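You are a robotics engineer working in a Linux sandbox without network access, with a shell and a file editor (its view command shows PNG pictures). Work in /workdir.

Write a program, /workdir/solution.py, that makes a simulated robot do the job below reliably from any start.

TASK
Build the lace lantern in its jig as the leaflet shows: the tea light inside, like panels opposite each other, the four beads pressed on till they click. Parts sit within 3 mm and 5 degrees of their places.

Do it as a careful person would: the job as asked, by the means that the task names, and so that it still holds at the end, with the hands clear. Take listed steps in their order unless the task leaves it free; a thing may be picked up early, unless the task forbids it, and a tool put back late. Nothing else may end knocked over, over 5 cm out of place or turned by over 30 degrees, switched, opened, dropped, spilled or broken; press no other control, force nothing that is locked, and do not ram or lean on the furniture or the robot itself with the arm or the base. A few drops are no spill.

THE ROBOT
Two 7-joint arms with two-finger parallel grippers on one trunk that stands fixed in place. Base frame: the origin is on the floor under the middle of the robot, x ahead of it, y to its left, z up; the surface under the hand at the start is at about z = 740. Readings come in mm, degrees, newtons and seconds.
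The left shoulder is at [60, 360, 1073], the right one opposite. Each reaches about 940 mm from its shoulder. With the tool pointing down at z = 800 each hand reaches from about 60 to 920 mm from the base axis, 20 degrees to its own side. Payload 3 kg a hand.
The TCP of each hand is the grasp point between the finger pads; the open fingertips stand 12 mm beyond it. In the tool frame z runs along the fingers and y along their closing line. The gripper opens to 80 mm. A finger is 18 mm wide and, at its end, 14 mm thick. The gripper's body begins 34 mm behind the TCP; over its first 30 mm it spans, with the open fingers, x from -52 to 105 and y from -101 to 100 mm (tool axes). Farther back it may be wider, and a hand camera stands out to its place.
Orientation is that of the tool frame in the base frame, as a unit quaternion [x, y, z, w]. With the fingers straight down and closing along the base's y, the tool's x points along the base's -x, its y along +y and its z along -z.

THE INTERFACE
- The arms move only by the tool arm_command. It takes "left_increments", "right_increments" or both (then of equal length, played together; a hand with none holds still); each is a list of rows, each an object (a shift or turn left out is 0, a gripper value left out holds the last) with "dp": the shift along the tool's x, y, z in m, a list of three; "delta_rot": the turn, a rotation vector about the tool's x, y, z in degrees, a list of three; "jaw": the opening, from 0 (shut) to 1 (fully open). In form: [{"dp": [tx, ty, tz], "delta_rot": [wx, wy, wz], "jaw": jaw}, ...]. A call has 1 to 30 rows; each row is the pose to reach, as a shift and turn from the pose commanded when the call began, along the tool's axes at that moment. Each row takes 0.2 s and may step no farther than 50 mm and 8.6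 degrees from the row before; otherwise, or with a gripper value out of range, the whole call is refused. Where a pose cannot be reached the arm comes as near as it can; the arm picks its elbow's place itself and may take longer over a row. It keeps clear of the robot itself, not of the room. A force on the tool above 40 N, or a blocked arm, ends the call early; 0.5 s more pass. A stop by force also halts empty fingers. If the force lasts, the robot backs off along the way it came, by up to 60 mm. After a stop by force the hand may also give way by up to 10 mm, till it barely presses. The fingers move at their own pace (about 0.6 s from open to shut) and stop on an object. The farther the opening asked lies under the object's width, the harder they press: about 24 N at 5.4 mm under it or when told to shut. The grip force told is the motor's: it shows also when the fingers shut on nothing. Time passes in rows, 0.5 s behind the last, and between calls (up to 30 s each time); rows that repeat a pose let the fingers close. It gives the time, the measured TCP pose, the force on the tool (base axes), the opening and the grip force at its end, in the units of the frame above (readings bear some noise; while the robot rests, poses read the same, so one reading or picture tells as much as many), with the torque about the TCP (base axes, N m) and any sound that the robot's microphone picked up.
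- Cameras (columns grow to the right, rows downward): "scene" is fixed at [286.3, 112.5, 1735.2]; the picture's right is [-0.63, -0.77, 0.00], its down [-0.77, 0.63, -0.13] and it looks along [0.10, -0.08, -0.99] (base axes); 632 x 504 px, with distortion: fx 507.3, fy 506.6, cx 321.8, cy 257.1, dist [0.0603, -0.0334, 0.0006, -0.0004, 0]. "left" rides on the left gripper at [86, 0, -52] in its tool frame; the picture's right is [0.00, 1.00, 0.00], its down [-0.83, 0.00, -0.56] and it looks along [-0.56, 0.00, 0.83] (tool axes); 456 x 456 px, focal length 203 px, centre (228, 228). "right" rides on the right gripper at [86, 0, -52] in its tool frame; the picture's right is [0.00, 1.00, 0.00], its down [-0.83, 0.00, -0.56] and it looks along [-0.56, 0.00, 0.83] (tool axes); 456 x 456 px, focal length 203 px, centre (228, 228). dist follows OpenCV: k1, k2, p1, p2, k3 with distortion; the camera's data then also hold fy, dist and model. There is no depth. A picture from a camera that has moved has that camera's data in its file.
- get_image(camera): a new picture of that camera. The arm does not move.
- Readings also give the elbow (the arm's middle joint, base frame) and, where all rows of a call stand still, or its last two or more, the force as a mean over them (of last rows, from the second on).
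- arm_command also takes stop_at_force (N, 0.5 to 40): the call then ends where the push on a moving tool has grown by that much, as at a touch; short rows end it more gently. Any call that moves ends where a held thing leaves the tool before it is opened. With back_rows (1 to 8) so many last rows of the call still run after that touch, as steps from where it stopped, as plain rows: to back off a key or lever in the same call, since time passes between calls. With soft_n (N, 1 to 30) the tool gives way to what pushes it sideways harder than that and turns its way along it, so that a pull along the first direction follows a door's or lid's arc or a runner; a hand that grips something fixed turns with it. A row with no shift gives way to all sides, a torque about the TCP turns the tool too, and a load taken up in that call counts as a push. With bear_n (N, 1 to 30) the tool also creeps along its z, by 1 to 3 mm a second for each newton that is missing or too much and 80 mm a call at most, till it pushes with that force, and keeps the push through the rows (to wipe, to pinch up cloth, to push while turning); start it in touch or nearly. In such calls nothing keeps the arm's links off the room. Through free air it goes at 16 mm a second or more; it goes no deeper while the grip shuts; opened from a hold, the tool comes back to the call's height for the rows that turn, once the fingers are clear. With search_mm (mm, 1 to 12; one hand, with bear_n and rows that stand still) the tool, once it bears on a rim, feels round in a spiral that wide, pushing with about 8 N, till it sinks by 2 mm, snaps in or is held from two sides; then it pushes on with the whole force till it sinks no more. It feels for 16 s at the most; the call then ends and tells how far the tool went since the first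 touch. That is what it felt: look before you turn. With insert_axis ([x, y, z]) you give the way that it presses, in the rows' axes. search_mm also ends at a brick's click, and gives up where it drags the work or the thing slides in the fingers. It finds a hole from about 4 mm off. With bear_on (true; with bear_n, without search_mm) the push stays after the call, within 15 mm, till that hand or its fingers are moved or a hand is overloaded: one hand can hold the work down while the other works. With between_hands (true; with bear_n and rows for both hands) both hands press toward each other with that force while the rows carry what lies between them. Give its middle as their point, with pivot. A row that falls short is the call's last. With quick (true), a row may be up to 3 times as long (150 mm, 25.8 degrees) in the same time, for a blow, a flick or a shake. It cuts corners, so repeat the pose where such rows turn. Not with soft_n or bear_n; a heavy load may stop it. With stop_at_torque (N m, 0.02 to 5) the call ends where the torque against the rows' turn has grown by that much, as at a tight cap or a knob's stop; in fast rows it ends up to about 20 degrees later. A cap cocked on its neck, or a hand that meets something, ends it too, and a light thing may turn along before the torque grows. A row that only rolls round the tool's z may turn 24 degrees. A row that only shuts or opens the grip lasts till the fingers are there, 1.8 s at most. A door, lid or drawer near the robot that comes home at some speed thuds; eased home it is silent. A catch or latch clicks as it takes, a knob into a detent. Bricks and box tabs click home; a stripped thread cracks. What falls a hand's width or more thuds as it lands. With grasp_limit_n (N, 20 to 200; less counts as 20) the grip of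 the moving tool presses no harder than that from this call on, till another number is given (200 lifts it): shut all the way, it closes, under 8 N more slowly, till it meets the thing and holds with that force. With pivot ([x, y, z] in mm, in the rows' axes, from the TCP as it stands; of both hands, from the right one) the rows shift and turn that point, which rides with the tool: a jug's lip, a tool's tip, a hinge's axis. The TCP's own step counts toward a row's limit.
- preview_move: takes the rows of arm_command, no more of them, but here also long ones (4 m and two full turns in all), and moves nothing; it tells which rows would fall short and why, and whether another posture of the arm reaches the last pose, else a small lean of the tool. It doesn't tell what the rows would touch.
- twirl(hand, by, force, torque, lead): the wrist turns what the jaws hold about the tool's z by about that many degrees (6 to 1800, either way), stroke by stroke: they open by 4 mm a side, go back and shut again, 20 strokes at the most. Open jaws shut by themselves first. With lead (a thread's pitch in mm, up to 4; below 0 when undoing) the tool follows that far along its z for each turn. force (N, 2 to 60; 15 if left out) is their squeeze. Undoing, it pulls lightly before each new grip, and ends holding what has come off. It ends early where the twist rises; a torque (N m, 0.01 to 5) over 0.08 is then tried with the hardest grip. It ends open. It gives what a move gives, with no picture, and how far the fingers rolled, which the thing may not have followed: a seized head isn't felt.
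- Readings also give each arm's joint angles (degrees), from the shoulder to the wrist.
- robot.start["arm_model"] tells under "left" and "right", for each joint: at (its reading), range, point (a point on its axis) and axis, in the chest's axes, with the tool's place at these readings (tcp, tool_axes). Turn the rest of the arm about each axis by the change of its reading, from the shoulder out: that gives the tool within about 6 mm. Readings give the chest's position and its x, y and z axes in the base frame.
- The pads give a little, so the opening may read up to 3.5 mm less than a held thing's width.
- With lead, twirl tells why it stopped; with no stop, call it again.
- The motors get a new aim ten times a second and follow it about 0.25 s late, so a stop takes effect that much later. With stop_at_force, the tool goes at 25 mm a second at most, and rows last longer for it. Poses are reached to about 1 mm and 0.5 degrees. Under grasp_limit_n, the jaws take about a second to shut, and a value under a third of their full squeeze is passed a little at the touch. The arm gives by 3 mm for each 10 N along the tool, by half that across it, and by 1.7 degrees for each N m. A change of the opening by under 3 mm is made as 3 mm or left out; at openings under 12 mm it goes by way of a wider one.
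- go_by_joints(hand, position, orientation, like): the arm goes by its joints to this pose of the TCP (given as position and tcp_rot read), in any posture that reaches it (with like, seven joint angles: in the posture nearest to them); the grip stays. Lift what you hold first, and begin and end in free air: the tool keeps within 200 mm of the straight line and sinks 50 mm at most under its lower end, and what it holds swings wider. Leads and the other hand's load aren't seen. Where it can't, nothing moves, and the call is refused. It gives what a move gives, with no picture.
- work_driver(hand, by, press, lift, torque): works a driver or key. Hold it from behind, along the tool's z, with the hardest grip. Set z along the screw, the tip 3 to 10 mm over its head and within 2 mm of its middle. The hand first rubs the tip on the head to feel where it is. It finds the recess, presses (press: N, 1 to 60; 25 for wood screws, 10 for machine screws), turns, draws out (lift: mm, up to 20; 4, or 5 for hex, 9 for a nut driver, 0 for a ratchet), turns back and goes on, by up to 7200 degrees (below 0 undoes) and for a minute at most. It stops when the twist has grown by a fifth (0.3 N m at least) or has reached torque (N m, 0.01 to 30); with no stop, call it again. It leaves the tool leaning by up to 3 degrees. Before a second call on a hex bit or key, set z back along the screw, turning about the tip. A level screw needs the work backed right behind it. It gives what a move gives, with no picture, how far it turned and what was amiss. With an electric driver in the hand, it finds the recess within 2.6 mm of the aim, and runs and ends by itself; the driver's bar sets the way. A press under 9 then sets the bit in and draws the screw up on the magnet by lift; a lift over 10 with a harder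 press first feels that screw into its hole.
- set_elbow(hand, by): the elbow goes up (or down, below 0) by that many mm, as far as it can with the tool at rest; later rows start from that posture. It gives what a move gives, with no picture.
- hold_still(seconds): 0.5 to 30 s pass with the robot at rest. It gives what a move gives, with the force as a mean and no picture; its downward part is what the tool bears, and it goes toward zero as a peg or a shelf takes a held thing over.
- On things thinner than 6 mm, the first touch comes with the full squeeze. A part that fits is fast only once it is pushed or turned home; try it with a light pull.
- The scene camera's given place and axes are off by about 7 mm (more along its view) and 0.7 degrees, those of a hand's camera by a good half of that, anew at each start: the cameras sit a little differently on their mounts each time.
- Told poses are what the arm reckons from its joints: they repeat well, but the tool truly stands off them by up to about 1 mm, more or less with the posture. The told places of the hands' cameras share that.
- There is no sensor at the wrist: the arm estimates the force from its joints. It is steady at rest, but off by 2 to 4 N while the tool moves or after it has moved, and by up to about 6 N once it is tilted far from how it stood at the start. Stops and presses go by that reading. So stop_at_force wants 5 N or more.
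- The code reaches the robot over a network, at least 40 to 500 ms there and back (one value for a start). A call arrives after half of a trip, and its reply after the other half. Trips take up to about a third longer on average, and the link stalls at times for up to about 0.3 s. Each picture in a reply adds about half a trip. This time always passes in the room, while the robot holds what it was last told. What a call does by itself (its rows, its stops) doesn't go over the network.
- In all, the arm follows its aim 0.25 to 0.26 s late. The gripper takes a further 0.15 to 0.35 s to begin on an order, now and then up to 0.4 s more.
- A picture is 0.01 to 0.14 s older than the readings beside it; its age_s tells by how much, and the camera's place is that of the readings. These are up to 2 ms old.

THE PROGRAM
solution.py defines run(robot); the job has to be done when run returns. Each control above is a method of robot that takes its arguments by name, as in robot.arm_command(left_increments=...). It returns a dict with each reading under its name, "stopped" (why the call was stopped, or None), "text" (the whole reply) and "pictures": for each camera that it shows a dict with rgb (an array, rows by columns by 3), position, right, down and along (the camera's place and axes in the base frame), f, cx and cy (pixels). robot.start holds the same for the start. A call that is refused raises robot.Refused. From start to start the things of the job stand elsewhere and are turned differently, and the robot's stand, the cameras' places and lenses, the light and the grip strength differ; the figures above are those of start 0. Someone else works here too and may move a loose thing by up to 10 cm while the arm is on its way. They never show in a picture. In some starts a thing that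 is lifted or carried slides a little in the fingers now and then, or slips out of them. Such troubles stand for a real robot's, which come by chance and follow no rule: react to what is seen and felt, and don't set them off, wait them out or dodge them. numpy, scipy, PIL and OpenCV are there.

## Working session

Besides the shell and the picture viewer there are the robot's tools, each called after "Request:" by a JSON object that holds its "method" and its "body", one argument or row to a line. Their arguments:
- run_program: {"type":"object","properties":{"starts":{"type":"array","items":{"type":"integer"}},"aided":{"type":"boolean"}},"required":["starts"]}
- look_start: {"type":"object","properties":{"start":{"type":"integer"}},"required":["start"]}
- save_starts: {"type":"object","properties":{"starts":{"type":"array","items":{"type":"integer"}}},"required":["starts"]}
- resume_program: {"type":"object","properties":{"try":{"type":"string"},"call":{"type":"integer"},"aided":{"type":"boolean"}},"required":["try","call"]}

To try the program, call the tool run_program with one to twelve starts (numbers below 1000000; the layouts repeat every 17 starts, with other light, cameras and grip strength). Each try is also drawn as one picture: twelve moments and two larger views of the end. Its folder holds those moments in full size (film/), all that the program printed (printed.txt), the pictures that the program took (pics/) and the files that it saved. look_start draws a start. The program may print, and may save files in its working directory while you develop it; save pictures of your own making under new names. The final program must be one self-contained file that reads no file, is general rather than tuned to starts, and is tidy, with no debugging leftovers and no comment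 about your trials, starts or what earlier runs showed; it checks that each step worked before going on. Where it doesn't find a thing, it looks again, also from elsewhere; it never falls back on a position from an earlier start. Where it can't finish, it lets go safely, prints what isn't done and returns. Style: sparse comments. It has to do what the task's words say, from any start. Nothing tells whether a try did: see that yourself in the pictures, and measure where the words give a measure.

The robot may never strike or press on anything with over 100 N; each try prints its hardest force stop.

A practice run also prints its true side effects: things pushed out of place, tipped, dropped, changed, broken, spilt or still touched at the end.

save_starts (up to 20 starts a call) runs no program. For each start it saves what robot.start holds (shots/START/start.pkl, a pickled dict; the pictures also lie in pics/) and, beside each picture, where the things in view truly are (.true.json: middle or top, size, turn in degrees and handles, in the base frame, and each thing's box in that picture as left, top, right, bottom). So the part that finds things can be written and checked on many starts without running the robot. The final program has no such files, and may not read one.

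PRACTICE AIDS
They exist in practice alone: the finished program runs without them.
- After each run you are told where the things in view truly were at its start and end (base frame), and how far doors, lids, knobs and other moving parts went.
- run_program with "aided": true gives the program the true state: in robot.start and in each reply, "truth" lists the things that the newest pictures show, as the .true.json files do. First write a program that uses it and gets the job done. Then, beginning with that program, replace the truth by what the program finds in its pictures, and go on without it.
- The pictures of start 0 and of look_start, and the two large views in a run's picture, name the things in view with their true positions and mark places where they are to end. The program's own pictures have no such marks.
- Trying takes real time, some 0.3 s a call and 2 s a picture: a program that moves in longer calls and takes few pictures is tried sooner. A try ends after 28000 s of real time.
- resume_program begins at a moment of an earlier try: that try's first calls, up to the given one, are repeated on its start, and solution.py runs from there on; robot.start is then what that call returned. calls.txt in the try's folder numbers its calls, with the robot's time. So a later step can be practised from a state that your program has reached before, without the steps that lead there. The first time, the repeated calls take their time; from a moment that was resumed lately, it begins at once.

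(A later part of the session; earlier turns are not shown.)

```bash
cd /workdir; cat src/c_find.py src/d_arm.py
```

```text
# Finding things

def misfit(shape, pose, seat):
    """The seat turned the way that is nearest to the pose, and how far the pose is off it in mm and degrees."""
    options = seat @ shape.turns
    seat = options[np.argmax((options[:, :3, :3] * pose[:3, :3]).sum((1, 2)))]
    if shape.round:
        seat = seat @ at(yaw=untwist(inv(seat) @ pose)[5])
    return seat, norm(placed(pose, shape.middle) - placed(seat, shape.middle)), norm(untwist(inv(seat) @ pose)[3:])


def around(point, reach):
    return point[0] - reach, point[0] + reach, point[1] - reach, point[1] + reach


def refine(shape, pose, views, boxes, shift, tilted=False):
    """The best pose, with its score, within some mm of the given one; unless tilted, on the same support."""
    turn = np.degrees(shift / norm((placed(pose, shape.points) - placed(pose, shape.middle))[:, :2], axis=1).max())
    yaw = 0 if shape.round and pose[2, 2] > 0.99 else turn
    spread = np.array([shift, shift, shift * tilted, turn * tilted, turn * tilted, yaw])
    best = sorted(views, key=lambda view: -outline_evidence(shape, pose[None], view, 2)[1, 0])[:6]
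    pose = climb(shape, pose, best, spread, np.geomspace(max(shift, 1.5), 1.0, 5 + 3 * tilted))
    pose = fit(shape, pose, best, boxes, [1, 1, 0.2 + tilted, 0.5 + 2 * tilted, 0.5 + 2 * tilted, 0.01 + yaw / 3])
    return distinct_score(shape, pose[None], views, 1.2)[0], pose


def ground(points, mat):
    """The height of the mat or the table under the points."""
    return np.where(np.abs(placed(inv(grown(mat, 4)), points)[..., :2]).max(-1) < 1, MAT_Z, TABLE_Z)


def likeliest(shape, poses, views, count):
    if len(poses) <= count:
        return poses
    return poses[np.argsort(outline_score(shape, poses, views, 0.6 * shape.step, 0.3))[-count:]]


def tinted(shape, points, views):
    """Which sets of points have the shape's colour."""
    colour, least = colour_score(shape.colours[0], points, views), 0.45 if shape.colours[0] == 'pale' else 0.27
    return colour > max(least, (least + 0.15) * colour.max(initial=0) * (points.shape[1] > 1))


def headings(shape, rest):
    """The yaws worth trying for a shape that turns about its first core point."""
    reach = norm((placed(rest, shape.points) - placed(rest, shape.core[0]))[:, :2], axis=1).max()
    return np.arange(0, 360 / len(shape.turns) if abs(rest[2, 2]) > 0.99 else 360, np.degrees(1.5 * shape.step / reach))


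def resting_poses(shape, rest, views, area, mat):
    """The likeliest poses on a grid over the area, with the shape in one rest on the mat or the table."""
    pivot = placed(rest, shape.core[0])
    spots = grid(np.arange(*area[:2], shape.step), np.arange(*area[2:], shape.step), [pivot[2]])
    spots[:, 2] += ground(spots, mat)
    spots = spots[tinted(shape, spots[:, None], views)]
    poses = twist(np.c_[spots, 0 * spots]) @ at(*-pivot) @ rest
    if shape.radius < 15:
        poses = likeliest(shape, poses, views, 3000)
        poses = poses[np.argsort(distinct_score(shape, poses, views, 0.6 * shape.step, 0.3))[-500:]]
    turns = np.array([inv(rest) @ at(*pivot, yaw) @ at(*-pivot) @ rest for yaw in headings(shape, rest)])
    poses = (poses[:, None] @ turns).reshape(-1, 4, 4)
    poses[:, 2, 3] = rest[2, 3] + ground(placed(poses, shape.middle[None])[:, 0], mat)
    return likeliest(shape, poses[tinted(shape, placed(poses, shape.core), views)], views, 1500)


class Relief:
    """The height of the table and the things on it, by the millimetre."""

    def __init__(self, boxes):
        self.heights, corners = np.full((1600, 1600), TABLE_Z, np.float32), placed(boxes, grid(*[(-1, 1)] * 3))
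        for points in corners[np.argsort(corners[..., 2].max(1))]:
            cv2.fillConvexPoly(self.heights, cv2.convexHull(np.int32(points[:, 1::-1] + 800.5)), points[:, 2].max())

    def under(self, spots, offsets=np.zeros(3)):
        """The height under each of the offsets from each spot."""
        cells = [np.int32(np.round(points[..., 0]) * 1600 + np.round(points[..., 1])) for points in (spots + 800, offsets)]
        return self.heights.take(np.add.outer(*cells))


def fallen_poses(shape, tilts, views, area, relief):
    """The likeliest poses on a grid over the area, with the shape come to rest on whatever is there."""
    spots = grid(np.arange(*area[:2], shape.step), np.arange(*area[2:], shape.step), [0])
    spots[:, 2] = relief.under(spots)
    spots = spots[np.any([tinted(shape, spots[:, None] + lift * UP, views) for lift in np.arange(2, 2 * shape.radius, 8)], 0)]
    poses = [NOTHING]
    for yaw in headings(shape, tilts[0]):
        turned = at(yaw=yaw) @ tilts @ at(*-shape.core[0])
        filling = placed(turned, shape.filling)
        lifts = (relief.under(spots, filling) - np.float32(filling[..., 2])).max(-1)
        middles = lifts + placed(turned, shape.middle[None])[:, 0, 2]
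        for tilt in np.argsort(middles, 1).T[:2]:
            shifts = np.c_[spots[:, :2], lifts[np.arange(len(spots)), tilt], 0 * spots]
            poses.append((twist(shifts) @ turned[tilt])[shifts[:, 2] < 160])
    poses = np.concatenate(poses)
    return likeliest(shape, poses[tinted(shape, placed(poses, shape.core), views)], views, 1500)


def wedged_poses(shape, views, area):
    """The likeliest poses of a coloured shape that is caught at any height and angle over the area."""
    axes = np.arange(*area[:2], 4), np.arange(*area[2:], 4), np.arange(TABLE_Z, 190, 4)
    cells, random = grid(*axes), np.random.default_rng(0)
    volume = colour_score(shape.colours[0], cells[:, None], views)
    seeds = cells[np.argsort(volume)[-1500:]]
    volume = np.pad(volume.reshape([len(axis) for axis in axes]), 1)
    poses = twist(np.c_[random.choice(seeds, 60000), Rotation.random(60000, random).as_rotvec(degrees=True)]) @ at(*-shape.core[0])
    for spread in (5, 3, 0):
        index = np.clip(np.int32((placed(poses, shape.core) - cells[0]) / 4 + 1.5), 0, np.array(volume.shape) - 1)
        poses = likeliest(shape, poses[np.argsort(volume[tuple(index.T)].sum(0))[-4000:]], views, 400 if spread else 1000)
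        if spread:
            poses = np.repeat(poses, 40, 0) @ at(*shape.middle) @ twist(random.normal(0, spread, (16000, 6))) @ at(*-shape.middle)
    return poses


def fits_in(shape, pose, boxes):
    heart = pose @ at(*shape.core[0]) @ column(0.1, -0.1, 0.1)
    return clearance((pose @ shape.solid)[None], boxes)[0] > -3 and clearance(heart[None, None], boxes)[0] > 2


def search(shape, poses, views, boxes, count=1, tilted=False):
    """The best scores and poses of so many shapes, starting from the given poses."""
    poses = poses[clearance(poses[:, None] @ shape.solid, boxes, 0.0) > -shape.step]
    scores = distinct_score(shape, poses, views, 0.6 * shape.step)
    middles = placed(poses, shape.middle[None])[:, 0]
    tried, found = [], []
    while len(tried) < 3 + 6 * count and scores.max(initial=0) > (0.6 * found[count - 1][0] if len(found) >= count else 0.05):
        best = np.argmax(scores)
        alike = (poses[:, :3, 2] @ poses[best, :3, 2] > 0.8) & (norm(middles - middles[best], axis=1) < 2 * shape.step)
        scores[alike] = 0
        tried.append(refine(shape, poses[best], views, boxes, 0.7 * shape.step, tilted))
        found = []
        for score, pose in sorted(tried, key=lambda entry: -entry[0]):
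            if fits_in(shape, pose, np.concatenate([boxes] + [other @ shape.boxes for _, other in found])):
                found.append((score, pose))
        for score, pose in found:
            scores[(norm(middles - placed(pose, shape.middle), axis=1) < 3 * shape.step) & (scores < 0.7 * score)] = 0
    return found[:count]


def base_in(view):
    """The base's pose as one picture shows it, if it does; unlike the frame, it has no hole in its middle."""
    view.block(NOTHING)
    poses = resting_poses(BASE, at(z=-MAT_Z), [view], around((0, 0), 250), column(900, TABLE_Z, MAT_Z))
    for score, pose in search(BASE, poses, [view], NOTHING, 3):
        log('base', score, untwist(pose))  #dbg
        if score > 0.4 and colour_score('pale', placed(pose[None], grid([-10, 10], [-10, 10], [0])), [view])[0] > 0.35:
            return misfit(BASE, np.eye(4), at(*pose[:2, 3], 0, untwist(pose)[5]))[0]
    return None


def find_mat(views):
    """The mat under the kit, as a box."""
    xs, ys = np.arange(-300.0, 250, 2), np.arange(-480.0, 480, 3)
    blue = colour_score('blue', grid(xs, ys, [MAT_Z])[:, None], views).reshape(len(xs), -1) > 0.4
    xs, ys = xs[blue.sum(1) > 60], ys[blue.sum(0) > 60]
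    return box(xs.min() + 1, xs.max() - 1, ys.min() + 1, ys.max() - 1, TABLE_Z, MAT_Z)


def agreement(points, views, blur):
    """For each set of points, how well the pictures agree on the detail there."""
    total, squares = 0, 0
    for view in views:
        detail = np.tanh(3.3 * sum(cv2.split(view.logs(blur) - view.logs(4 * blur))))
        local = view.local(points)
        pixels = view.pixels(local)
        values = (sample(detail, pixels) * view.sees(local, pixels)).reshape(len(points), -1)
        total, squares = total + values, squares + values ** 2
    return (total ** 2).sum(1) / (squares.sum(1) + 1)


def find_leaflet(views):
    """The leaning sheet behind the kit, as a box behind the plane on which the pictures agree best."""
    sheet = grid([0], np.linspace(-150, 150, 45), np.linspace(20, 160, 20))
    best = np.array([180.0, 0.0, 31.0])
    for blur, steps in ((3.0, grid(range(-60, 61, 6), range(-15, 16, 3), [-4, 0, 4])),
                        (1.5, grid(*[range(-3, 4)] * 3) * [2, 1, 1.5]), (1.0, grid(*[range(-2, 3)] * 3) * [1, 0.5, 0.7])):
        planes = np.array([at(x, 0, TABLE_Z, yaw, lean) for x, yaw, lean in best + steps])
        best = best + steps[np.argmax(agreement(placed(planes, sheet), views, blur))]
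    plane, columns = at(best[0], 0, TABLE_Z, best[1], best[2]), np.arange(-450.0, 451, 3)
    points = placed(plane, grid([0], columns, np.linspace(15, 250, 60))).reshape(len(columns), -1, 3)
    gains = np.convolve(np.clip(agreement(points, views, 1.0), 0, 3), np.ones(140), 'same')
    return plane @ at(y=columns[np.argmax(gains)]) @ box(0, 150, -235, 235, -40, 305)


def changed_places(before, after, kit, boxes, vacated):
    """Where two pictures of the fixed camera differ, other than at the vacated boxes; the biggest change first."""
    old, new = (cv2.GaussianBlur(np.log(picture['rgb'] + np.float32(10)), (0, 0), 1.0) for picture in (before, after))
    change = np.abs(new - old - np.median(new - old, (0, 1))).max(2)
    mask = cv2.morphologyEx(np.uint8(change > 0.13), cv2.MORPH_OPEN, np.ones((3, 3)))
    if not len(rows):
        return []
    lens = np.array([[after['f'], 0, after['cx']], [0, after.get('fy', after['f']), after['cy']], [0, 0, 1]])
    slopes = cv2.undistortPoints(np.c_[columns, rows][:, None] + 0.5, lens, np.array(after.get('dist', [0.0] * 5)))[:, 0]
    eye = placed(inv(kit), after['position'])
    rays = np.c_[slopes, np.ones(len(rows))] @ np.array([after['right'], after['down'], after['along']]) @ kit[:3, :3]
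    points = eye + rays * np.minimum(first_hit(eye, rays, boxes), 1e4)[:, None]
    mask[rows, columns] = np.isinf(first_hit(eye, rays, vacated)) & (np.abs(points) < (230, 500, 150)).all(1)
    count, labels = cv2.connectedComponents(cv2.dilate(mask, np.ones((5, 5))))
    blobs = [(labels * mask)[rows, columns] == k for k in range(1, count)]
    return [np.median(points[blob], 0) for blob in sorted(blobs, key=lambda blob: -change[rows, columns][blob].sum()) if blob.sum() > 8]


# The arms

# The joint angles that keep an arm from folding up or flipping its wrist, and the limits of the room it may use.
COMFORT = np.array([[-90, 110], [-55, 90], [-60, 60], [20, 170], [-115, 115], [-25, 170], [-203, 113]])
WALLS = np.array([at(yaw=turn) @ box(-900, 900, 640, 740, -700, 900) for turn in (0, 180)])
BERTH = 50.0


class Setback(Exception):
    """A step did not work; the job looks again and makes another attempt."""


class Refusal(Setback):
    """The robot would not make a move."""


class Linkage:
    """An arm's joints, from the model that the robot gives; poses are in the base frame."""

    def __init__(self, readings, name):
        model = readings['arm_model'][name]
        self.zero, self.limits, self.points, self.axes = (np.array(model[key]) for key in ('at', 'range', 'point', 'axis'))
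        self.chest, self.tool = at(*readings['chest position']), at(*model['tcp'])
        self.chest[:3, :3], self.tool[:3, :3] = np.transpose(readings['chest axes']), np.transpose(model['tool_axes'])
        self.limbs = np.array([self.limb(self.points[1]), self.limb(self.points[4])])
        self.seeds = grid(range(-20, 81, 20), (-25, 5, 35), [0], (90, 120, 150), (-70, 0, 70), (25, 60, 95), range(-195, 106, 50))
        self.seeded = KDTree(self.features(self.tools(self.seeds)))

    def limb(self, end):
        """A box from the elbow to the shoulder or the wrist."""
        elbow, along, across = at(*self.points[3]), unit(end - self.points[3]), self.axes[3]
        elbow[:3, :3] = np.c_[np.cross(across, along), across, along]
        return elbow @ column(75, -60, norm(end - self.points[3]) + 40)

    @staticmethod
    def features(poses):
        return (poses[:, :3] * [150, 150, 300, 1]).reshape(-1, 12)

    def frames(self, joints):
        """For rows of joint angles, how each link has moved."""
        turns = (joints - self.zero)[..., None] * self.axes
        steps = twist(np.concatenate([0 * turns, turns], -1))
        steps[..., :3, 3] = self.points - (steps[..., :3, :3] @ self.points[..., None])[..., 0]
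        return np.stack(list(itertools.accumulate([self.chest, *steps.swapaxes(0, 1)], np.matmul))[1:], 1)

    def tools(self, joints):
        return self.frames(joints)[:, -1] @ self.tool

    def solve(self, poses, near=None):
        """Joint angles for each pose, with the elbow up or as in the near ones; NaN where there are none."""
        joints = self.seeds[self.seeded.query(self.features(poses))[1]] if near is None else near + np.zeros((len(poses), 7))
        stiffness = np.array([0, 0, 1, 0, 0.03, 0, 0]) * (near is None)
        for damping in np.geomspace(10, 0.02, 10):
            frames = self.frames(joints)
            tools, turned = frames[:, -1] @ self.tool, frames[..., :3, :3]
            axes = (turned @ self.axes[..., None])[..., 0]
            levers = tools[:, None, :3, 3] - (turned @ self.points[..., None])[..., 0] - frames[..., :3, 3]
            slopes = np.concatenate([np.radians(np.cross(axes, levers)), 4 * axes], -1)
            turn = Rotation.from_matrix(poses[:, :3, :3] @ tools[:, :3, :3].swapaxes(1, 2))
            error = np.c_[(poses - tools)[:, :3, 3], 4 * turn.as_rotvec(degrees=True)]
            step = np.linalg.solve(slopes @ slopes.swapaxes(1, 2) + damping * np.diag(stiffness + 0.2),
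                                   slopes @ error[..., None] - (damping * stiffness * joints)[..., None])
            joints = np.clip(joints + np.clip(step[..., 0], -25, 25), *COMFORT.T)
        return np.where(norm(error, axis=1, keepdims=True) < 2, joints, np.nan)


class Arm:
    def __init__(self, robot, readings, name, side):
        self.robot, self.readings, self.name, self.side = robot, readings, name, side
        self.linkage, self.home = Linkage(readings, name), tool_pose((-20, 400 * side, 340), -90 * side)
        self.kit = at(550, 0, SURFACE_HEIGHT - TABLE_Z)
        self.mount, self.offset, self.birch = np.eye(4), np.zeros(3), np.float32([0.03, -0.09])
        self.load = self.grip = self.pinch = self.origin = None
        self.snapped = self.dropped = False
        self.bounds, self.mishaps = WALLS, []

    @property
    def told(self):
        pose = at(*self.readings[self.name + '_position'])
        pose[:3, :3] = Rotation.from_quat(self.readings[self.name + '_tcp_rot']).as_matrix()
        return pose

    @property
    def pose(self):
        return inv(self.kit) @ self.told

    @property
    def opening(self):
        return self.readings[self.name + '_gripper_width']

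    @property
    def joints(self):
        return np.array(self.readings[self.name + '_joint angles'])

    def squared(self, grip):
        """The load's pose in the tool frame as the pads allow it: it can only slide and swing in their plane."""
        return twist(untwist(grip @ inv(self.pinch)) * [1, 0, 1, 0, 1, 0]) @ self.pinch

    def postures(self, poses, near=None):
        return self.linkage.solve(self.kit @ poses, near) if len(poses) else np.zeros((0, 7))

    def bodies(self, joints, opening=80):
        """The limbs, the hand and its load, with room for it to slide down, at rows of joint angles."""
        frames = inv(self.kit) @ self.linkage.frames(joints)
        hand = np.r_[hand_boxes(opening), [box(-9, 9, -1 - opening / 2, 1 + opening / 2, -34, 12)]]
        if self.load:
            load = grown(self.grip @ self.load.shape.boxes, 5)
            hand = np.r_[hand, load, at(*-20 * self.pose[2, :3]) @ load]
        return np.concatenate([frames[:, 2:4] @ self.linkage.limbs, frames[:, 6:] @ self.linkage.tool @ hand], 1)

    def strain(self, poses, headroom=0):
        """How awkward each pose is for the arm; infinite if it cannot get there, or not so far straight up from there."""
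        joints = self.postures(poses)
        reached, costs = np.flatnonzero(np.isfinite(joints[:, 0])), np.full(len(poses), np.inf)
        if not len(reached):
            return costs
        poses, joints = poses[reached], joints[reached]
        above = self.postures(at(z=headroom) @ poses, joints) if headroom else joints
        share = np.abs(joints - self.linkage.limits.mean(1)) / np.ptp(self.linkage.limits, axis=1) * 2
        effort = 2 * (share ** 10).sum(1) + share[:, 6] + np.abs(joints[:, :5]) @ [1 / 40, 0, 1 / 15, 0, 1 / 150]
        effort += np.maximum(20 - joints[:, 5], 0) / 20 + np.maximum(above[:, 3] - 162, 0) / 4
        effort += np.maximum(-self.side * poses[:, 1, 3] - 60, 0) / 40
        for mishap in self.mishaps:
            effort += 3 * (norm(Linkage.features(poses - mishap), axis=1) < 70)
        bodies = np.concatenate([self.bodies(joints), self.bodies(np.nan_to_num(above))], 1)
        usable = (np.abs(above - joints).max(1) < 50) & (clearance(bodies, self.bounds, BERTH) == BERTH)
        costs[reached[usable]] = effort[usable]
        return costs

    def path(self, *stops, step=45.0, turn=5.8):
        """Poses that ease along straight lines through the stops."""
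        poses, start = [], self.pose
        for end in stops:
            change = untwist(inv(start) @ end)
            count = int(np.ceil(1.25 * max(norm(change[:3]) / step, norm(change[3:]) / turn, 0.1)))
            shares = np.arange(1, count + 1) / count
            poses += list(start @ twist(np.outer(shares - 0.04 * np.sin(2 * np.pi * shares), change))) + [end]
            start = end
        return poses

    def rows(self, poses, origin, jaw=None):
        changes = [untwist(inv(origin) @ pose) for pose in poses]
        grip = {} if jaw is None else {'jaw': float(np.clip(jaw / 80, 0, 1))}
        return {self.name + '_increments': [dict(dp=list(c[:3] / 1000), delta_rot=list(c[3:]), **grip) for c in changes]}

    def command(self, control, **arguments):
        """Calls one of the robot's controls; tells whether something stopped it."""
        try:
            self.readings.update(control(**arguments))
        except self.robot.Refused as refusal:
            log('REFUSED', self.name, refusal, self.joints.round(), np.round(arguments.get('like', 0)))  #dbg
            raise Refusal(f'a move was refused: {refusal}') from None
        stopped = self.readings['stopped']
        if stopped and 'as was asked' not in stopped: log('STOPPED', self.name, stopped[:110], untwist(self.pose)[:3])  #dbg
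        self.snapped |= 'snap' in self.readings['text'].partition('heard:')[2]
        if self.load and (self.opening < 0.5 or 'left the tool' in (stopped or '')):
            self.dropped = True
            raise Setback('it slipped out of the fingers')
        return bool(stopped)

    def play(self, poses, jaw=None, **options):
        """Runs through the poses; tells whether something stopped the tool."""
        origin = self.pose
        for k in range(0, len(poses), 30):
            if self.command(self.robot.arm_command, **self.rows(poses[k:k + 30], origin, jaw), **options):
                return True
            origin = poses[k:k + 30][-1]
        return False

    def go(self, *stops, **pace):
        """A straight move through free air."""
        for _ in range(2):
            if self.play(self.path(*stops, **pace)):
                raise Setback('the arm was stopped on its way')
            if apart(stops[-1], self.pose) < 3:
                return
            stops = stops[-1:]
        log('SHORT', self.name, self.joints.round(), self.readings['text'].partition('out of reach')[2][:170])  #dbg
        raise Refusal('the arm fell short')

    def swing(self, pose, joints, more_legs=0):
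        """Goes by the joints, in legs that keep the tool near a straight line."""
        places = self.linkage.tools(np.linspace(self.joints, joints, 13))[:, :3, 3]
        bulge = norm(places - np.linspace(places[0], places[-1], 13), axis=1).max()
        legs = np.linspace(self.joints, joints, 2 + int(np.sqrt(bulge / 50)) + more_legs)[1:]
        for told, like in zip([*self.linkage.tools(legs)[:-1], self.kit @ pose], legs):
            if self.command(self.robot.go_by_joints, hand=self.name, position=list(told[:3, 3]), like=list(like),
                            orientation=list(Rotation.from_matrix(told[:3, :3]).as_quat())):
                raise Setback('the arm was stopped on its way')

    def reaches(self, pose):
        return 'fall short' not in self.robot.preview_move(**self.rows([pose], self.pose))['text']

    def shifts(self, *offsets, **options):
        """Runs through these offsets from where the tool stands, without turning it."""
        return self.play([at(*offset) @ self.pose for offset in offsets], **options)

    def lift(self, height, step=15):
        self.go(at(z=height) @ self.pose, step=step)

    def lower(self, depth, force, step=1.5):
        return self.shifts(*np.linspace(0, -depth, int(depth / step) + 2)[1:, None] * UP, stop_at_force=force)

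    def feel_in(self):
        """Feels round for a hole under the held part."""
        self.play([self.pose] * 3, bear_n=6, search_mm=3, insert_axis=list(-self.pose[2, :3]))

    def settle(self, tip, target, across, along):
        """Brings a point that rides with the tool to its target within these tolerances, arriving from above."""
        for gain in (0.8, 0.6, 0.5, 0.4, 0.4):
            error = target - placed(self.pose, tip)
            if norm(error[:2]) < across and abs(error[2]) < along:
                break
            self.shifts(*[gain * error + lift * UP for lift in (2, 2, 1, 0)])

    def set_jaw(self, opening):
        self.load, self.dropped = None, False
        self.play([self.pose], opening)


Stop = collections.namedtuple('Stop', 'cost pose joints')


class Router:
    """Finds an arm's way: straight up, across by the joints, and straight down."""

    def __init__(self, arm, idle, obstacles, opening, margin):
        self.arm, self.obstacles, self.opening, self.margin, self.known = arm, obstacles, opening, margin, {}
        self.bounds = np.r_[WALLS, idle.bodies(idle.joints[None], idle.opening)[0]]
        self.berth = clearance(arm.bodies(arm.joints[None], opening), self.bounds, BERTH)[0] - 3
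        self.wary = arm.load and arm.load.name == 'bead'

    def room(self, joints):
        """For rows of joint angles, whether the arm is clear of the walls and the other arm, and of all things."""
        bodies = self.arm.bodies(joints, self.opening)
        within = clearance(bodies, self.bounds, BERTH) > self.berth
        return within, within & (clearance(bodies, self.obstacles) > self.margin)

    def ladder(self, pose, joints):
        """The stops in free air that a straight move joins to a pose."""
        heights = np.array([0, 20, 40, 60, 80, 105, 130, 160, 200, 240])
        poses = raised(pose, heights)
        rungs = np.r_[[joints], self.arm.postures(poses[1:], joints)]
        within, free = self.room(np.nan_to_num(rungs))
        smooth = np.cumprod(np.r_[True, np.abs(np.diff(rungs, axis=0)).max(1) < 30] & within)
        return [Stop(heights[k] / 20, poses[k], rungs[k]) for k in np.flatnonzero(smooth & free)]

    def stopovers(self, end):
        places = grid([-60, -130], [60, 190, 320], [220, 310]) * [1, self.arm.side, 1]
        poses = [tool_pose(place, yaw * self.arm.side) for place in places for yaw in (-100, -20)]
        if self.wary:
            ring = [placed(at(yaw=yaw), (150, 0, height)) for yaw in range(0, 360, 30) for height in (140, 190)]
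            poses += [at(*place - end[:3, 3]) @ end for place in ring]
        return [Stop(15, pose, joints) for pose, joints in zip(poses, self.arm.postures(np.array(poses))) if np.isfinite(joints[0])]

    def risk(self, way):
        """A cost for taking a bead over the lantern or close round it, where it would be lost if it fell."""
        joints = np.concatenate([np.linspace(first.joints, last.joints, 25) for first, last in zip(way, way[1:])])
        places = (inv(self.arm.kit) @ self.arm.linkage.tools(joints))[:, :2, 3]
        off_middle, behind = np.abs(places[1:]).max(1), (places[1:, 0] > 0) & (np.abs(places[1:, 1]) < 60)
        return norm(np.diff(places, axis=0), axis=1) @ (((off_middle < 90) | behind) / 2 + 2 * (off_middle < 38))

    def joins(self, first, last):
        key = (*first.joints, *last.joints)
            count = 12 + int(np.abs(first.joints - last.joints).max() / 3)
            self.known[key] = self.room(np.linspace(first.joints, last.joints, count))[1].all()

    def find(self, end, whim):
        """The stops of the shortest clear way to a pose, if there is one; with a whim, of some other."""
        joints = self.arm.postures(end[None])[0]
        ups, overs = self.ladder(self.arm.pose, self.arm.joints), [] if np.isnan(joints[0]) else self.ladder(end, joints)
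        ways, costs = [], []
        for via in [[]] + [[stop] for stop in self.stopovers(end)] if ups and overs else ():
            risk = self.risk([ups[-1], *via, overs[0]]) if self.wary else 0
            for way in ([up, *via, over] for up in ups for over in overs):
                turning = np.abs(np.diff([stop.joints for stop in way], axis=0)).max(1).sum()
                ways.append(way)
                costs.append(risk + sum(stop.cost for stop in way) + turning / 30)
        for k in np.argsort(costs + 20 * whim * np.random.default_rng().random(len(ways))):
            if all(map(self.joins, ways[k], ways[k][1:])):
                return ways[k]
        log('NO WAY', self.arm.name, self.arm.joints.round(), untwist(end)[:3], joints.round(), len(ups), len(overs), self.berth, self.margin)  #dbg
        return None
```

```bash
cd /workdir; cat src/e_kit.py
```

```text
# The kit

class Kind:
    """A kind of part: how deep it goes into its seat, how it is held, how it comes, may be laid aside and may land."""

    def __init__(self, name, count, depth, grips, rests, spares, falls, least=0.28):
        self.name, self.count, self.depth, self.least = name, count, depth, least
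        self.shape, self.falls = SHAPES[name], falls
        self.rests = [self.resting(pose, pose[2, 3]) for pose in rests]
        self.spares = [self.resting(pose @ at(*-self.shape.middle), 0) for pose in spares]
        hands = np.array([tool @ hand_boxes(width + 10) for tool, _, width in grips])
        tools, self.costs, self.widths = (np.array(each)[clearance(hands, self.shape.boxes) > 2.5] for each in zip(*grips))
        self.grips, self.openings = self.shape.turns[:, None] @ tools, np.clip(self.widths + 11, 14, 80)

    def resting(self, pose, height):
        """The pose moved so that the part's lowest point is at this height."""
        return at(z=height - placed(pose, self.shape.points)[:, 2].min()) @ pose


def pinches(width, contacts, holds, cost=0.0, yaw=0, leans=(*range(-100, 101, 10), -25, 25, -45, 45)):
    """Grips as tool pose, cost and width.

    Contacts are where the pads take the part, and holds are where on the pads, as the tool's x and z; the best come first.
    """
    return [(tool_pose(contact, yaw, lean) @ at(-x, 0, -z), cost + 0.4 * (j + k), width)
            for (j, contact), (k, (x, z)), lean in itertools.product(enumerate(contacts), enumerate(holds), leans)]


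def on_axis(*heights):
    return np.outer(heights, UP)


def tipped(*angles):
    return [at(pitch=angle) for angle in angles]


def propped(pose, angles=(), ways=(0, 90, 180, 270)):
    """A pose and the ways in which it may be tilted by what it lies on."""
    return np.array([pose] + [at(yaw=way, pitch=angle) @ at(yaw=-way) @ pose for angle in angles for way in ways])


def shortfall(width):
    """How far above its seat a part is let go: a panel held by its edges has to slide down the last stretch."""
    return 45.0 * (width > 70)


CORNER_HOLDS = [(-4.5, 8.5), (4.5, 8.5)]
SLOPES, ROUND = (6, 12, 20, 30, 42, 56, 72), range(-180, 180, 10)
PANEL = dict(count=2, depth=POST_TOP, rests=tipped(0), falls=[propped(at(roll=90), SLOPES, range(0, 181, 45))],
             spares=[at(y=25, roll=20) @ at(pitch=90), at(y=32, roll=20), at(roll=90)],
             grips=pinches(2, on_axis(75, 83), [(0, 3.5), (0, 6.5)])
             + [grip for corner in grid([-1, 1], [0], [-1, 1]) for grip in pinches(2, 48 * UP + corner * [(23, 0, 34), (32, 0, 42.5)], [(0, 7.5)], 2, 0, ROUND)]
             + pinches(75, on_axis(86, 60, 35, 10), [(0, 6), (0, 11.8), (-9, 13.4), (9, 13.4)], 3, 90, range(-140, 141, 10)))
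KINDS = {kind.name: kind for kind in (
    Kind('post', count=4, depth=12, rests=[at(z=2)], spares=tipped(90), falls=[propped(at(pitch=90), SLOPES, (0, 180)), propped(at())],
         grips=pinches(16, on_axis(78.5, 88, 60, 35, 10), [(0, 6), (0, 10)] + CORNER_HOLDS, leans=range(-140, 141, 10))),
    Kind('pink panel', **PANEL),
    Kind('teal panel', **PANEL),
    Kind('roof', count=1, depth=6, rests=tipped(0), spares=tipped(0, 25, 45, 122),
         falls=[propped(at(), SLOPES), propped(at(pitch=122), SLOPES[1:4:2])],
         grips=pinches(16, on_axis(39), [(0, 3), (0, 6)] + CORNER_HOLDS, leans=range(-130, 131, 10))
         + pinches(62, [(x, 0, 7) for x in (0, -18, 18)], [(0, 6)], 3, 0, ROUND)),
    Kind('frame', count=1, depth=17, rests=[at(z=8)], spares=tipped(0, 25), falls=[propped(at(), SLOPES, range(0, 360, 45))],
         grips=pinches(27, [(x, 40.5, 4) for x in (0, -16, 16)], [(0, 2), (0, 5), (0, 8), (0, 9.5)] + CORNER_HOLDS)),
    Kind('tea light', count=1, depth=5, rests=tipped(0), spares=tipped(0, 25, 45, 90),
         falls=[propped(at(), SLOPES[1:5]), propped(at(pitch=90)), propped(at(pitch=136))],
         grips=pinches(38, on_axis(12, 9), [(0, 7), (0, 9)] + CORNER_HOLDS, leans=range(-170, 171, 10))),
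    Kind('bead', count=4, depth=9, rests=tipped(0, 90), spares=tipped(0, 10, 20, 90), falls=[propped(at()), propped(at(pitch=90))],
         grips=pinches(16, on_axis(8, 11), [(0, 5.5), (0, 8.5)] + CORNER_HOLDS, leans=(*range(-120, 121, 10), -25, 25)), least=0.24))}

# The leaflet's steps: each part's kind and its seat.
STEPS = ([('tea light', at(z=-5))] + [('post', at(x, y)) for x, y in CORNERS]
         + [('pink panel', at(x, 0, 0, 90)) for x in (SOCKET, -SOCKET)]
         + [('teal panel', at(0, y)) for y in (SOCKET, -SOCKET)] + [('frame', at(z=POST_TOP))]
         + [('bead', at(x, y, FRAME_TOP)) for x, y in CORNERS] + [('roof', at(z=FRAME_TOP - 6))])
WALLING, TOPPING = ('post', 'pink panel', 'teal panel', 'frame'), ('bead', 'roof')
WORK_AREA = (-235, 200, -420, 420)
FAINT, CLEAR = 0.15, 0.35


class Part:
    """A part where it was last seen, and how well; seat is set once it is built in."""

    def __init__(self, name, pose, score=1.0, seat=None):
        self.name, self.shape, self.pose, self.score, self.seat = name, SHAPES[name], pose, score, seat
        self.sure, self.hemmed = score > (0.5 if name == 'bead' else CLEAR) and pose[2, 2] > 0.99, None
        self.trail = []

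    @property
    def middle(self):
        return placed(self.pose, self.shape.middle)

    @property
    def in_the_way(self):
        return clearance((self.pose @ self.shape.boxes)[None], column(60, MAT_Z, 150)[None])[0] < 0


class Table:
    """What is known to be on the table."""

    def __init__(self):
        self.base = Part('base', np.eye(4), seat=np.eye(4))
        self.parts = [self.base]
        self.fixtures = [at(yaw=90 * k) @ box(61, 68, -42, 42, MAT_Z, -6) for k in range(4)]
        self.mat = box(-600, 600, -900, 900, TABLE_Z, MAT_Z)
        self.lost, self.ghosts = {}, []

    def things(self, *without):
        return np.concatenate([self.fixtures, [at(z=-1) @ self.mat]]
                              + [part.pose @ part.shape.boxes for part in self.parts if part not in without])

    def obstacles(self, *without):
        return np.r_[self.things(*without), [self.mat, box(-600, 600, -900, 900, -100, TABLE_Z)]]

    def loose(self, name):
        return [part for part in self.parts if part.name == name and part.seat is None]

    def seated(self, name, near, within):
        return [part for part in self.parts if part.name == name and part.seat is not None
                and norm(part.seat[:2, 3] - near[:2, 3]) < within]

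    def forget(self, part):
        if part in self.parts:
            self.parts.remove(part)
        self.lost[part.name] = part

    def spot(self, name, views, area, count=1, fallen=False, hints=()):
        """New parts of a kind that the pictures show in an area, or at the hinted poses."""
        kind, shape = KINDS[name], SHAPES[name]
        if count < 1 or not views:
            return []
        boxes = np.concatenate([self.things()] + [ghost.pose @ shape.boxes for ghost in self.ghosts if ghost.name == name])
        for view in views:
            view.block(boxes)
        poses = np.concatenate([resting_poses(shape, rest, views, area, self.mat) for rest in kind.rests])
        found = search(shape, poses, views, boxes, count) + [refine(shape, pose, views, boxes, 2) for pose in hints]
        if fallen:
            relief = Relief(self.obstacles())
            poses = np.concatenate([fallen_poses(shape, tilts, views, area, relief) for tilts in kind.falls])
            if shape.colours[0] != 'pale':
                poses = np.r_[poses, wedged_poses(shape, views, area)]
            found += [(score - 0.03, pose) for score, pose in search(shape, poses, views, boxes, count, name != 'bead')]
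        found.sort(key=lambda entry: -entry[0])
        log('spot', name, *[(score, untwist(pose)) for score, pose in found])  #dbg
        return [Part(name, pose, score) for score, pose in found[:count] if score > FAINT]

    def follow(self, part, views, shift):
        boxes = self.things(part)
        for view in views:
            view.block(boxes)
        return refine(part.shape, part.pose, views, boxes, shift)

    def survey(self, views):
        for view in views:
            view.block(NOTHING)
        self.fixtures.append(find_leaflet(views))
        self.mat = find_mat(views)
        for names in (('post', 'teal panel', 'pink panel', 'roof', 'frame'), KINDS):
            for name in names:
                self.parts += self.spot(name, views, WORK_AREA, KINDS[name].count - len(self.loose(name)))
            self.parts[1:] = [Part(part.name, *self.follow(part, views, 2)[::-1]) for part in self.parts[1:]]
            if names is not KINDS:
                self.parts = [part for part in self.parts if part.sure]
        self.note_holders()

    def note_holders(self):
        """Adds the stand and the rails that the parts came in to the obstacles."""
        posts, frames, pinks, teals = ([part.pose for part in self.loose(name) if part.sure]
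                                       for name in ('post', 'frame', 'pink panel', 'teal panel'))
        if posts:
            (x0, y0), (x1, y1) = np.min(posts, 0)[:2, 3] - 11, np.max(posts, 0)[:2, 3] + 11
            self.fixtures.append(box(x0, x1, y0, y1, MAT_Z, -4.5))
        self.fixtures += [pose @ box(-31, 31, y - 4, y + 4, 0, 17) for pose in pinks + teals for y in (-6.5, 6.5)]
        self.fixtures += [at(*pose[:3, 3]) @ box(-42, 42, y - 6, y + 6, -8, -0.5) for pose in frames for y in (-40, 40)]

    def check(self, part, views):
        """Measures a part that should be in its seat, and gives its score."""
        boxes, foot = self.things(part), at(*part.seat[:3, 3])
        for view in views:
            view.block(boxes)
        seat, twirl = misfit(part.shape, part.pose, part.seat)[0], 0.01 if part.shape.round else 1.0
        play, tilt = (0.25, 0.8) if part.name == 'post' else (0.7, 0.3)
        pose = climb(part.shape, seat, views, [play, play, 0, tilt, tilt, twirl], (1.6, 1.2, 0.9), foot)
        part.pose = fit(part.shape, pose, views, boxes, [play, play, 0.5, tilt, tilt, twirl], foot)
        score = outline_score(part.shape, part.pose[None], views, 1.2)[0]
        log('  check', part.name, score, untwist(inv(foot) @ part.pose @ inv(seat) @ foot))  #dbg
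        return score

    def tie_to_frame(self, near, far):
        """Takes out the pose error of a picture from close over the frame, by the frame as the other one shows it."""
        for frame in self.seated('frame', np.eye(4), 100):
            score, pose = self.check(frame, [near, far]), near.pose
            self.check(frame, [far])
            seen = climb(frame.shape, frame.pose, [near], [1.2, 1.2, 1.2, 0, 0, 0], (2, 1.4, 1, 0.7, 0.5))
            seen = fit(frame.shape, seen, [near], self.things(frame), [0.5] * 3 + [0.02] * 3, reaches=(3, 2, 1.5))
            near.pose = frame.pose @ inv(seen) @ pose
            if self.check(frame, [near, far]) < score + 0.025:
                near.pose = pose

    def goal(self, part, seat, views):
        """The seat as the parts that form it really stand."""
        if part.name in ('tea light', 'post'):
            return seat
        if part.name in TOPPING:
            frame = self.seated('frame', seat, 100)[0]
            self.check(frame, views)
            actual = frame.pose @ inv(misfit(frame.shape, frame.pose, frame.seat)[0]) @ seat
            return at(*(actual - seat)[:2, 3]) @ seat
        posts = self.seated('post', seat, 70 if part.name == 'frame' else 50)
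        for post in posts:
            self.check(post, views)
        feet = np.array([post.seat[:2, 3] - seat[:2, 3] for post in posts])
        leans = np.array([placed(post.pose, POST_TOP * UP)[:2] - post.seat[:2, 3] for post in posts])
        yaw = np.degrees((feet[:, 0] * leans[:, 1] - feet[:, 1] * leans[:, 0]).sum() / (feet ** 2).sum())
        return at(*(seat[:3, 3] + [*leans.mean(0), 0]), yaw) @ at(*-seat[:3, 3]) @ seat

    def held_pose(self, part, tool, views):
        """Measures a part in the fingers."""
        reaches = (1.5, 1.5, 1.2) if 'panel' in part.name else (3, 2.5, 2, 1.5)
        shape, boxes, twirl = part.shape, self.things(part), 0.01 if part.shape.round else 1.0
        for view in views:
            view.block(boxes)
        kept = fit(shape, part.pose, views, boxes, [0.7, 0.5, 0.7, 0.4, 0.5, twirl], tool, reaches)
        slides = np.arange(-9, min(30, shape.radius), 1.5)[:, None] * -tool[2, :3] * [1, 0, 1]
        swings = twist(grid([0], [0], [0], [0], np.arange(-15, 15.1, 1.5) if shape.radius > 15 else [0], [0]))
        if shape.radius > 15:
            slides = np.r_[slides, grid(np.arange(-6, 6.1, 1.5), [0], np.arange(-9, 30, 1.5))]
        poses = (tool @ twist(np.c_[slides, 0 * slides])[:, None] @ swings @ inv(tool) @ kept).reshape(-1, 4, 4)

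        def merits(poses, blur):
            """A part slides down more readily than sideways."""
            return support(shape, poses, views, blur) - 0.015 * norm((poses @ inv(kept) @ tool - tool)[:, :2, 3], axis=1)
        slid = fit(shape, poses[np.argmax(merits(poses, 1.2))], views, boxes, [1.5, 0.3, 1.5, 0.3, 1.5, twirl], tool, reaches)
        old, new = merits(np.array([kept, slid]), 1.0)
        log('held', old, untwist(inv(tool) @ kept @ inv(part.pose) @ tool), new, untwist(inv(tool) @ slid @ inv(part.pose) @ tool))  #dbg
        return slid if new > 1.05 * old + 0.02 else kept


# Planning a grasp

Plan = collections.namedtuple('Plan', 'cost part arm width opening grasp goal')


def cramp(tools, openings, obstacles):
    """A cost for the hand's lean and for how little room it has to come straight down; infinite where it has none."""
    sizes, size = np.unique(np.broadcast_to(openings, tools.shape[:-2]), return_inverse=True)
    hands = np.array([hand_boxes(opening, 9.0) for opening in sizes]).reshape(-1, 12, 4, 4)
    lean = np.degrees(np.arccos(np.clip(-tools[..., 2, 2], -1, 1)))
    gaps = np.where((np.abs(tools[..., 2, 1]) < 0.5) & (lean < 95), 12.0, 0.0)
    for height in (0, 8, 22, 45, 80, 115):
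        free = gaps > 3.5
        bodies = (at(z=height) @ tools[free])[:, None] @ hands[size.reshape(free.shape)[free]]
        gap = clearance(bodies, obstacles, 12.0 if height else 4.0)
        gaps[free] = np.minimum(gaps[free], gap if height else 12 * (gap > 3.5))
    return np.where(gaps > 3.5, (lean / 25) ** 2 + (12 - gaps) / 4, np.inf)


def hovering(grasp, distance=40):
    """From where the hand comes down to a grasp, in the plane of its pads."""
    return at(*distance * unit(UP - grasp[2, 1] * grasp[:3, 1])) @ grasp


def easiest(arm, tools, costs, headroom):
    """The least cost over a grip's turns, and the turn that has it."""
    costs, usable = costs.copy(), np.isfinite(costs)
    costs[usable] += arm.strain(tools[usable], headroom)
    return costs.min(0), costs.argmin(0)


def best_plan(arms, part, pose, seat, obstacles):
    """The easiest way to take a part from a pose to a seat; its cost is infinite if there is none."""
    kind = KINDS[part.name]
    grasps, ends = pose @ kind.grips, raised(seat, shortfall(kind.widths) * (seat[2, 2] > 0.99)) @ kind.grips
    wider = np.minimum(kind.openings + 7, 80)
    wide, narrow = cramp(grasps, wider, obstacles), cramp(grasps, kind.openings, obstacles) + 1
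    taking, setting = np.minimum(wide, narrow), np.full(narrow.shape, np.inf)
    possible = np.isfinite(taking).any(0)
    setting[:, possible] = cramp(ends[:, possible], kind.openings[possible], obstacles)
    floors, best = kind.costs + taking.min(0) + setting.min(0), Plan(np.inf, part, *[None] * 5)
    for some, arm in itertools.product(np.array_split(np.argsort(floors), len(floors) // 8 + 1), arms):
        if floors[some[0]] + 1 >= best.cost:
            break
        first, takes = easiest(arm, grasps[:, some], taking[:, some], 90)
        last, puts = easiest(arm, ends[:, some], setting[:, some], max(90, kind.depth + 32))
        for k, cost, take, put in zip(some, kind.costs[some] + first + last, takes, puts):
            if cost < best.cost:
                opening = wider[k] if wide[take, k] < narrow[take, k] else kind.openings[k]
                goal = seat @ kind.grips[put, k] @ inv(kind.grips[take, k])
                best = Plan(cost, part, arm, kind.widths[k], opening, grasps[take, k], goal)
    return best


def grippable(arms, part, pose, obstacles):
    kind = KINDS[part.name]
    costs = cramp(pose @ kind.grips, kind.openings, obstacles)
    tools = (pose @ kind.grips)[costs < min(np.sort(costs, None)[:150].max() + 1e-6, 9)]
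    return any(np.isfinite(arm.strain(tools, 90)).any() for arm in arms)


def hemmed_in(arms, table, part, seat):
    """Whether a part that is needed late will be much harder to get at once the walls stand."""
    rest = table.obstacles(part, *[other for other in table.parts[1:] if other.name not in TOPPING])
    built = np.concatenate([rest] + [pose @ SHAPES[name].boxes for name, pose in STEPS if name not in TOPPING])
    now, later = (best_plan(arms, part, part.pose, seat, boxes).cost for boxes in (rest, built))
    return later >= min(now + 3, 8)


def open_spots(table, part):
    """Roomy places on the mat: before the jig and at either end."""
    things, spots = table.things(part), grid(np.arange(-150, 80, 20), np.arange(-300, 301, 20), [MAT_Z])
    spots = spots[(ground(1.1 * spots, table.mat) == MAT_Z) & (norm((spots - part.middle)[:, :2], axis=1) > 40)]
    gaps = clearance((twist(np.c_[spots, 0 * spots]) @ column(1, 0, 150))[:, None], things[things[:, 2, 3] > MAT_Z], 100.0)
    return [spots[np.argmax(gaps - norm(spots[:, :2] - near, axis=1) / 4)] for near in ((-150, 0), (-40, 290), (-40, -290))]


def plan_into_the_open(arms, table, part, seat):
    """The easiest way to put an awkwardly placed part down where there is room, as near to upright as it can be brought."""
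    obstacles, spares = table.obstacles(part), KINDS[part.name].spares
    stands = spares[0][2, 2] > 0.99
    skews = (0, 20, -20, 40, -40) if part.name == 'bead' and part.pose[2, 2] < 0.5 else (0,)
    poses = [at(*part.middle, skew) @ at(*-part.middle) @ part.pose for skew in skews]
    pose = next((pose for pose in poses if grippable(arms, part, pose, obstacles)), None)
    if pose is None:
        return None

    @functools.cache
    def onward(spot, yaw, upright):
        """What it will take to get the part from there to its seat, or else onto its foot."""
        if upright:
            return best_plan(arms, part, at(*spot), seat, obstacles).cost
        return min(best_plan(arms, part, at(*spot, yaw) @ spares[-1], goal, obstacles).cost + extra
                   for goal, extra in [(seat, 2)] + [(at(*spot, yaw) @ rest, 6) for rest in spares[-2:-1] if stands])

    options = [(np.inf, None)]
    for rest, spot in itertools.product(spares if pose is poses[0] else spares[-1:], open_spots(table, part)):
        upright = stands and rest[2, 2] > 0.5
        for yaw in range(0, 360, 45 if rest[2, 2] < 0.99 else 360):
            target = at(*spot, yaw) @ rest
            if clearance((at(z=2) @ target @ part.shape.solid)[None], table.things(part))[0] > 1.5:
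                plan = best_plan(arms, part, pose, target, obstacles)
                if np.isfinite(plan.cost):
                    later = min(onward(tuple(spot), yaw * (not upright), upright), 30)
                    options.append((plan.cost + 2 * later, plan._replace(goal=plan.goal @ inv(pose) @ part.pose)))
        if min(cost for cost, _ in options) < 40 - 15 * upright:
            break
    return min(options, key=lambda option: option[0])[1]


def pushes(table, part):
    """Straight pushes that a part has room for: a frame where they meet it, their length and where it gets to."""
    things, shape = table.things(part), part.shape
    for yaw in range(0, 360, 30):
        way = at(*part.middle[:2], 0, yaw)
        body = placed(inv(way) @ part.pose, shape.filling)
        inertia, ends = (body[:, :2] ** 2).sum(1).mean(), (body[:, 1].min(), body[:, 1].max())
        for aside, length in grid([0] + [0.7 * end for end in ends if abs(end) > 30], (20, 40, 70)):
            shares = np.linspace(0, length, 9) / (inertia + aside ** 2)
            poses = way @ twist(np.outer(shares, [inertia, 0, 0, 0, 0, -np.degrees(aside)])) @ inv(way) @ part.pose
            gaps = clearance((at(z=3) @ poses)[:, None] @ shape.solid, things)
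            middle = placed(poses[-1], shape.middle)
            floors = ground(np.array([part.middle, middle, middle + 12 * way[:3, 0]]), table.mat)
            met = body[np.abs(body[:, 1] - aside) < 9]
            if gaps.min() > min(gaps[0], 2.5) - 0.5 and np.ptp(floors) == 0 and middle[0] > WORK_AREA[0] + 40 and len(met):
                x, _, z = met[np.argmin(met @ [1, 0, 0.2])]
                yield way @ at(x, aside, max(z, floors[0])), length, poses[-1]


def plan_nudge(arms, table, part):
    """The easiest push with a finger after which a part can be gripped: arm, opening, start, end and the part's pose."""
    obstacles, options = table.obstacles(part), []
    ways = grid((0, 20, 40, 60, 80), (-1, 1), (0, -6, 6), range(0, 360, 90), (0, -15, 15, -25, 25))
    fingers = np.array([tool_pose((-16, off, 3 + abs(lean) / 6), turn, lean) @ at(0, side * (opening / 2 + 7), -12)
                        for opening, side, off, turn, lean in ways])
    for contact, length, pose in pushes(table, part):
        starts, shift = contact @ fingers, (length + 7) * contact[:3, 0]
        costs = cramp(starts, ways[:, 0], table.obstacles()) + length / 30 + np.abs(ways) @ [1 / 60, 0, 1 / 4, 0, 0]
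        for share in (0.5, 1):
            some = np.isfinite(costs)
            costs[some] += cramp(at(*share * shift) @ starts[some], ways[some, 0], obstacles) / 2
        some = np.argsort(costs)[:min(40, np.isfinite(costs).sum())]
        for arm in arms if len(some) else ():
            totals = costs[some] + arm.strain(starts[some], 90) + arm.strain(at(*shift) @ starts[some])
            k = some[np.argmin(totals)]
            options.append((totals.min(), (arm, ways[k, 0], starts[k], at(*shift) @ starts[k], pose)))
    return next((plan for cost, plan in sorted(options, key=lambda option: option[0])
                 if np.isfinite(cost) and grippable(arms, part, plan[-1], obstacles)), None)
```

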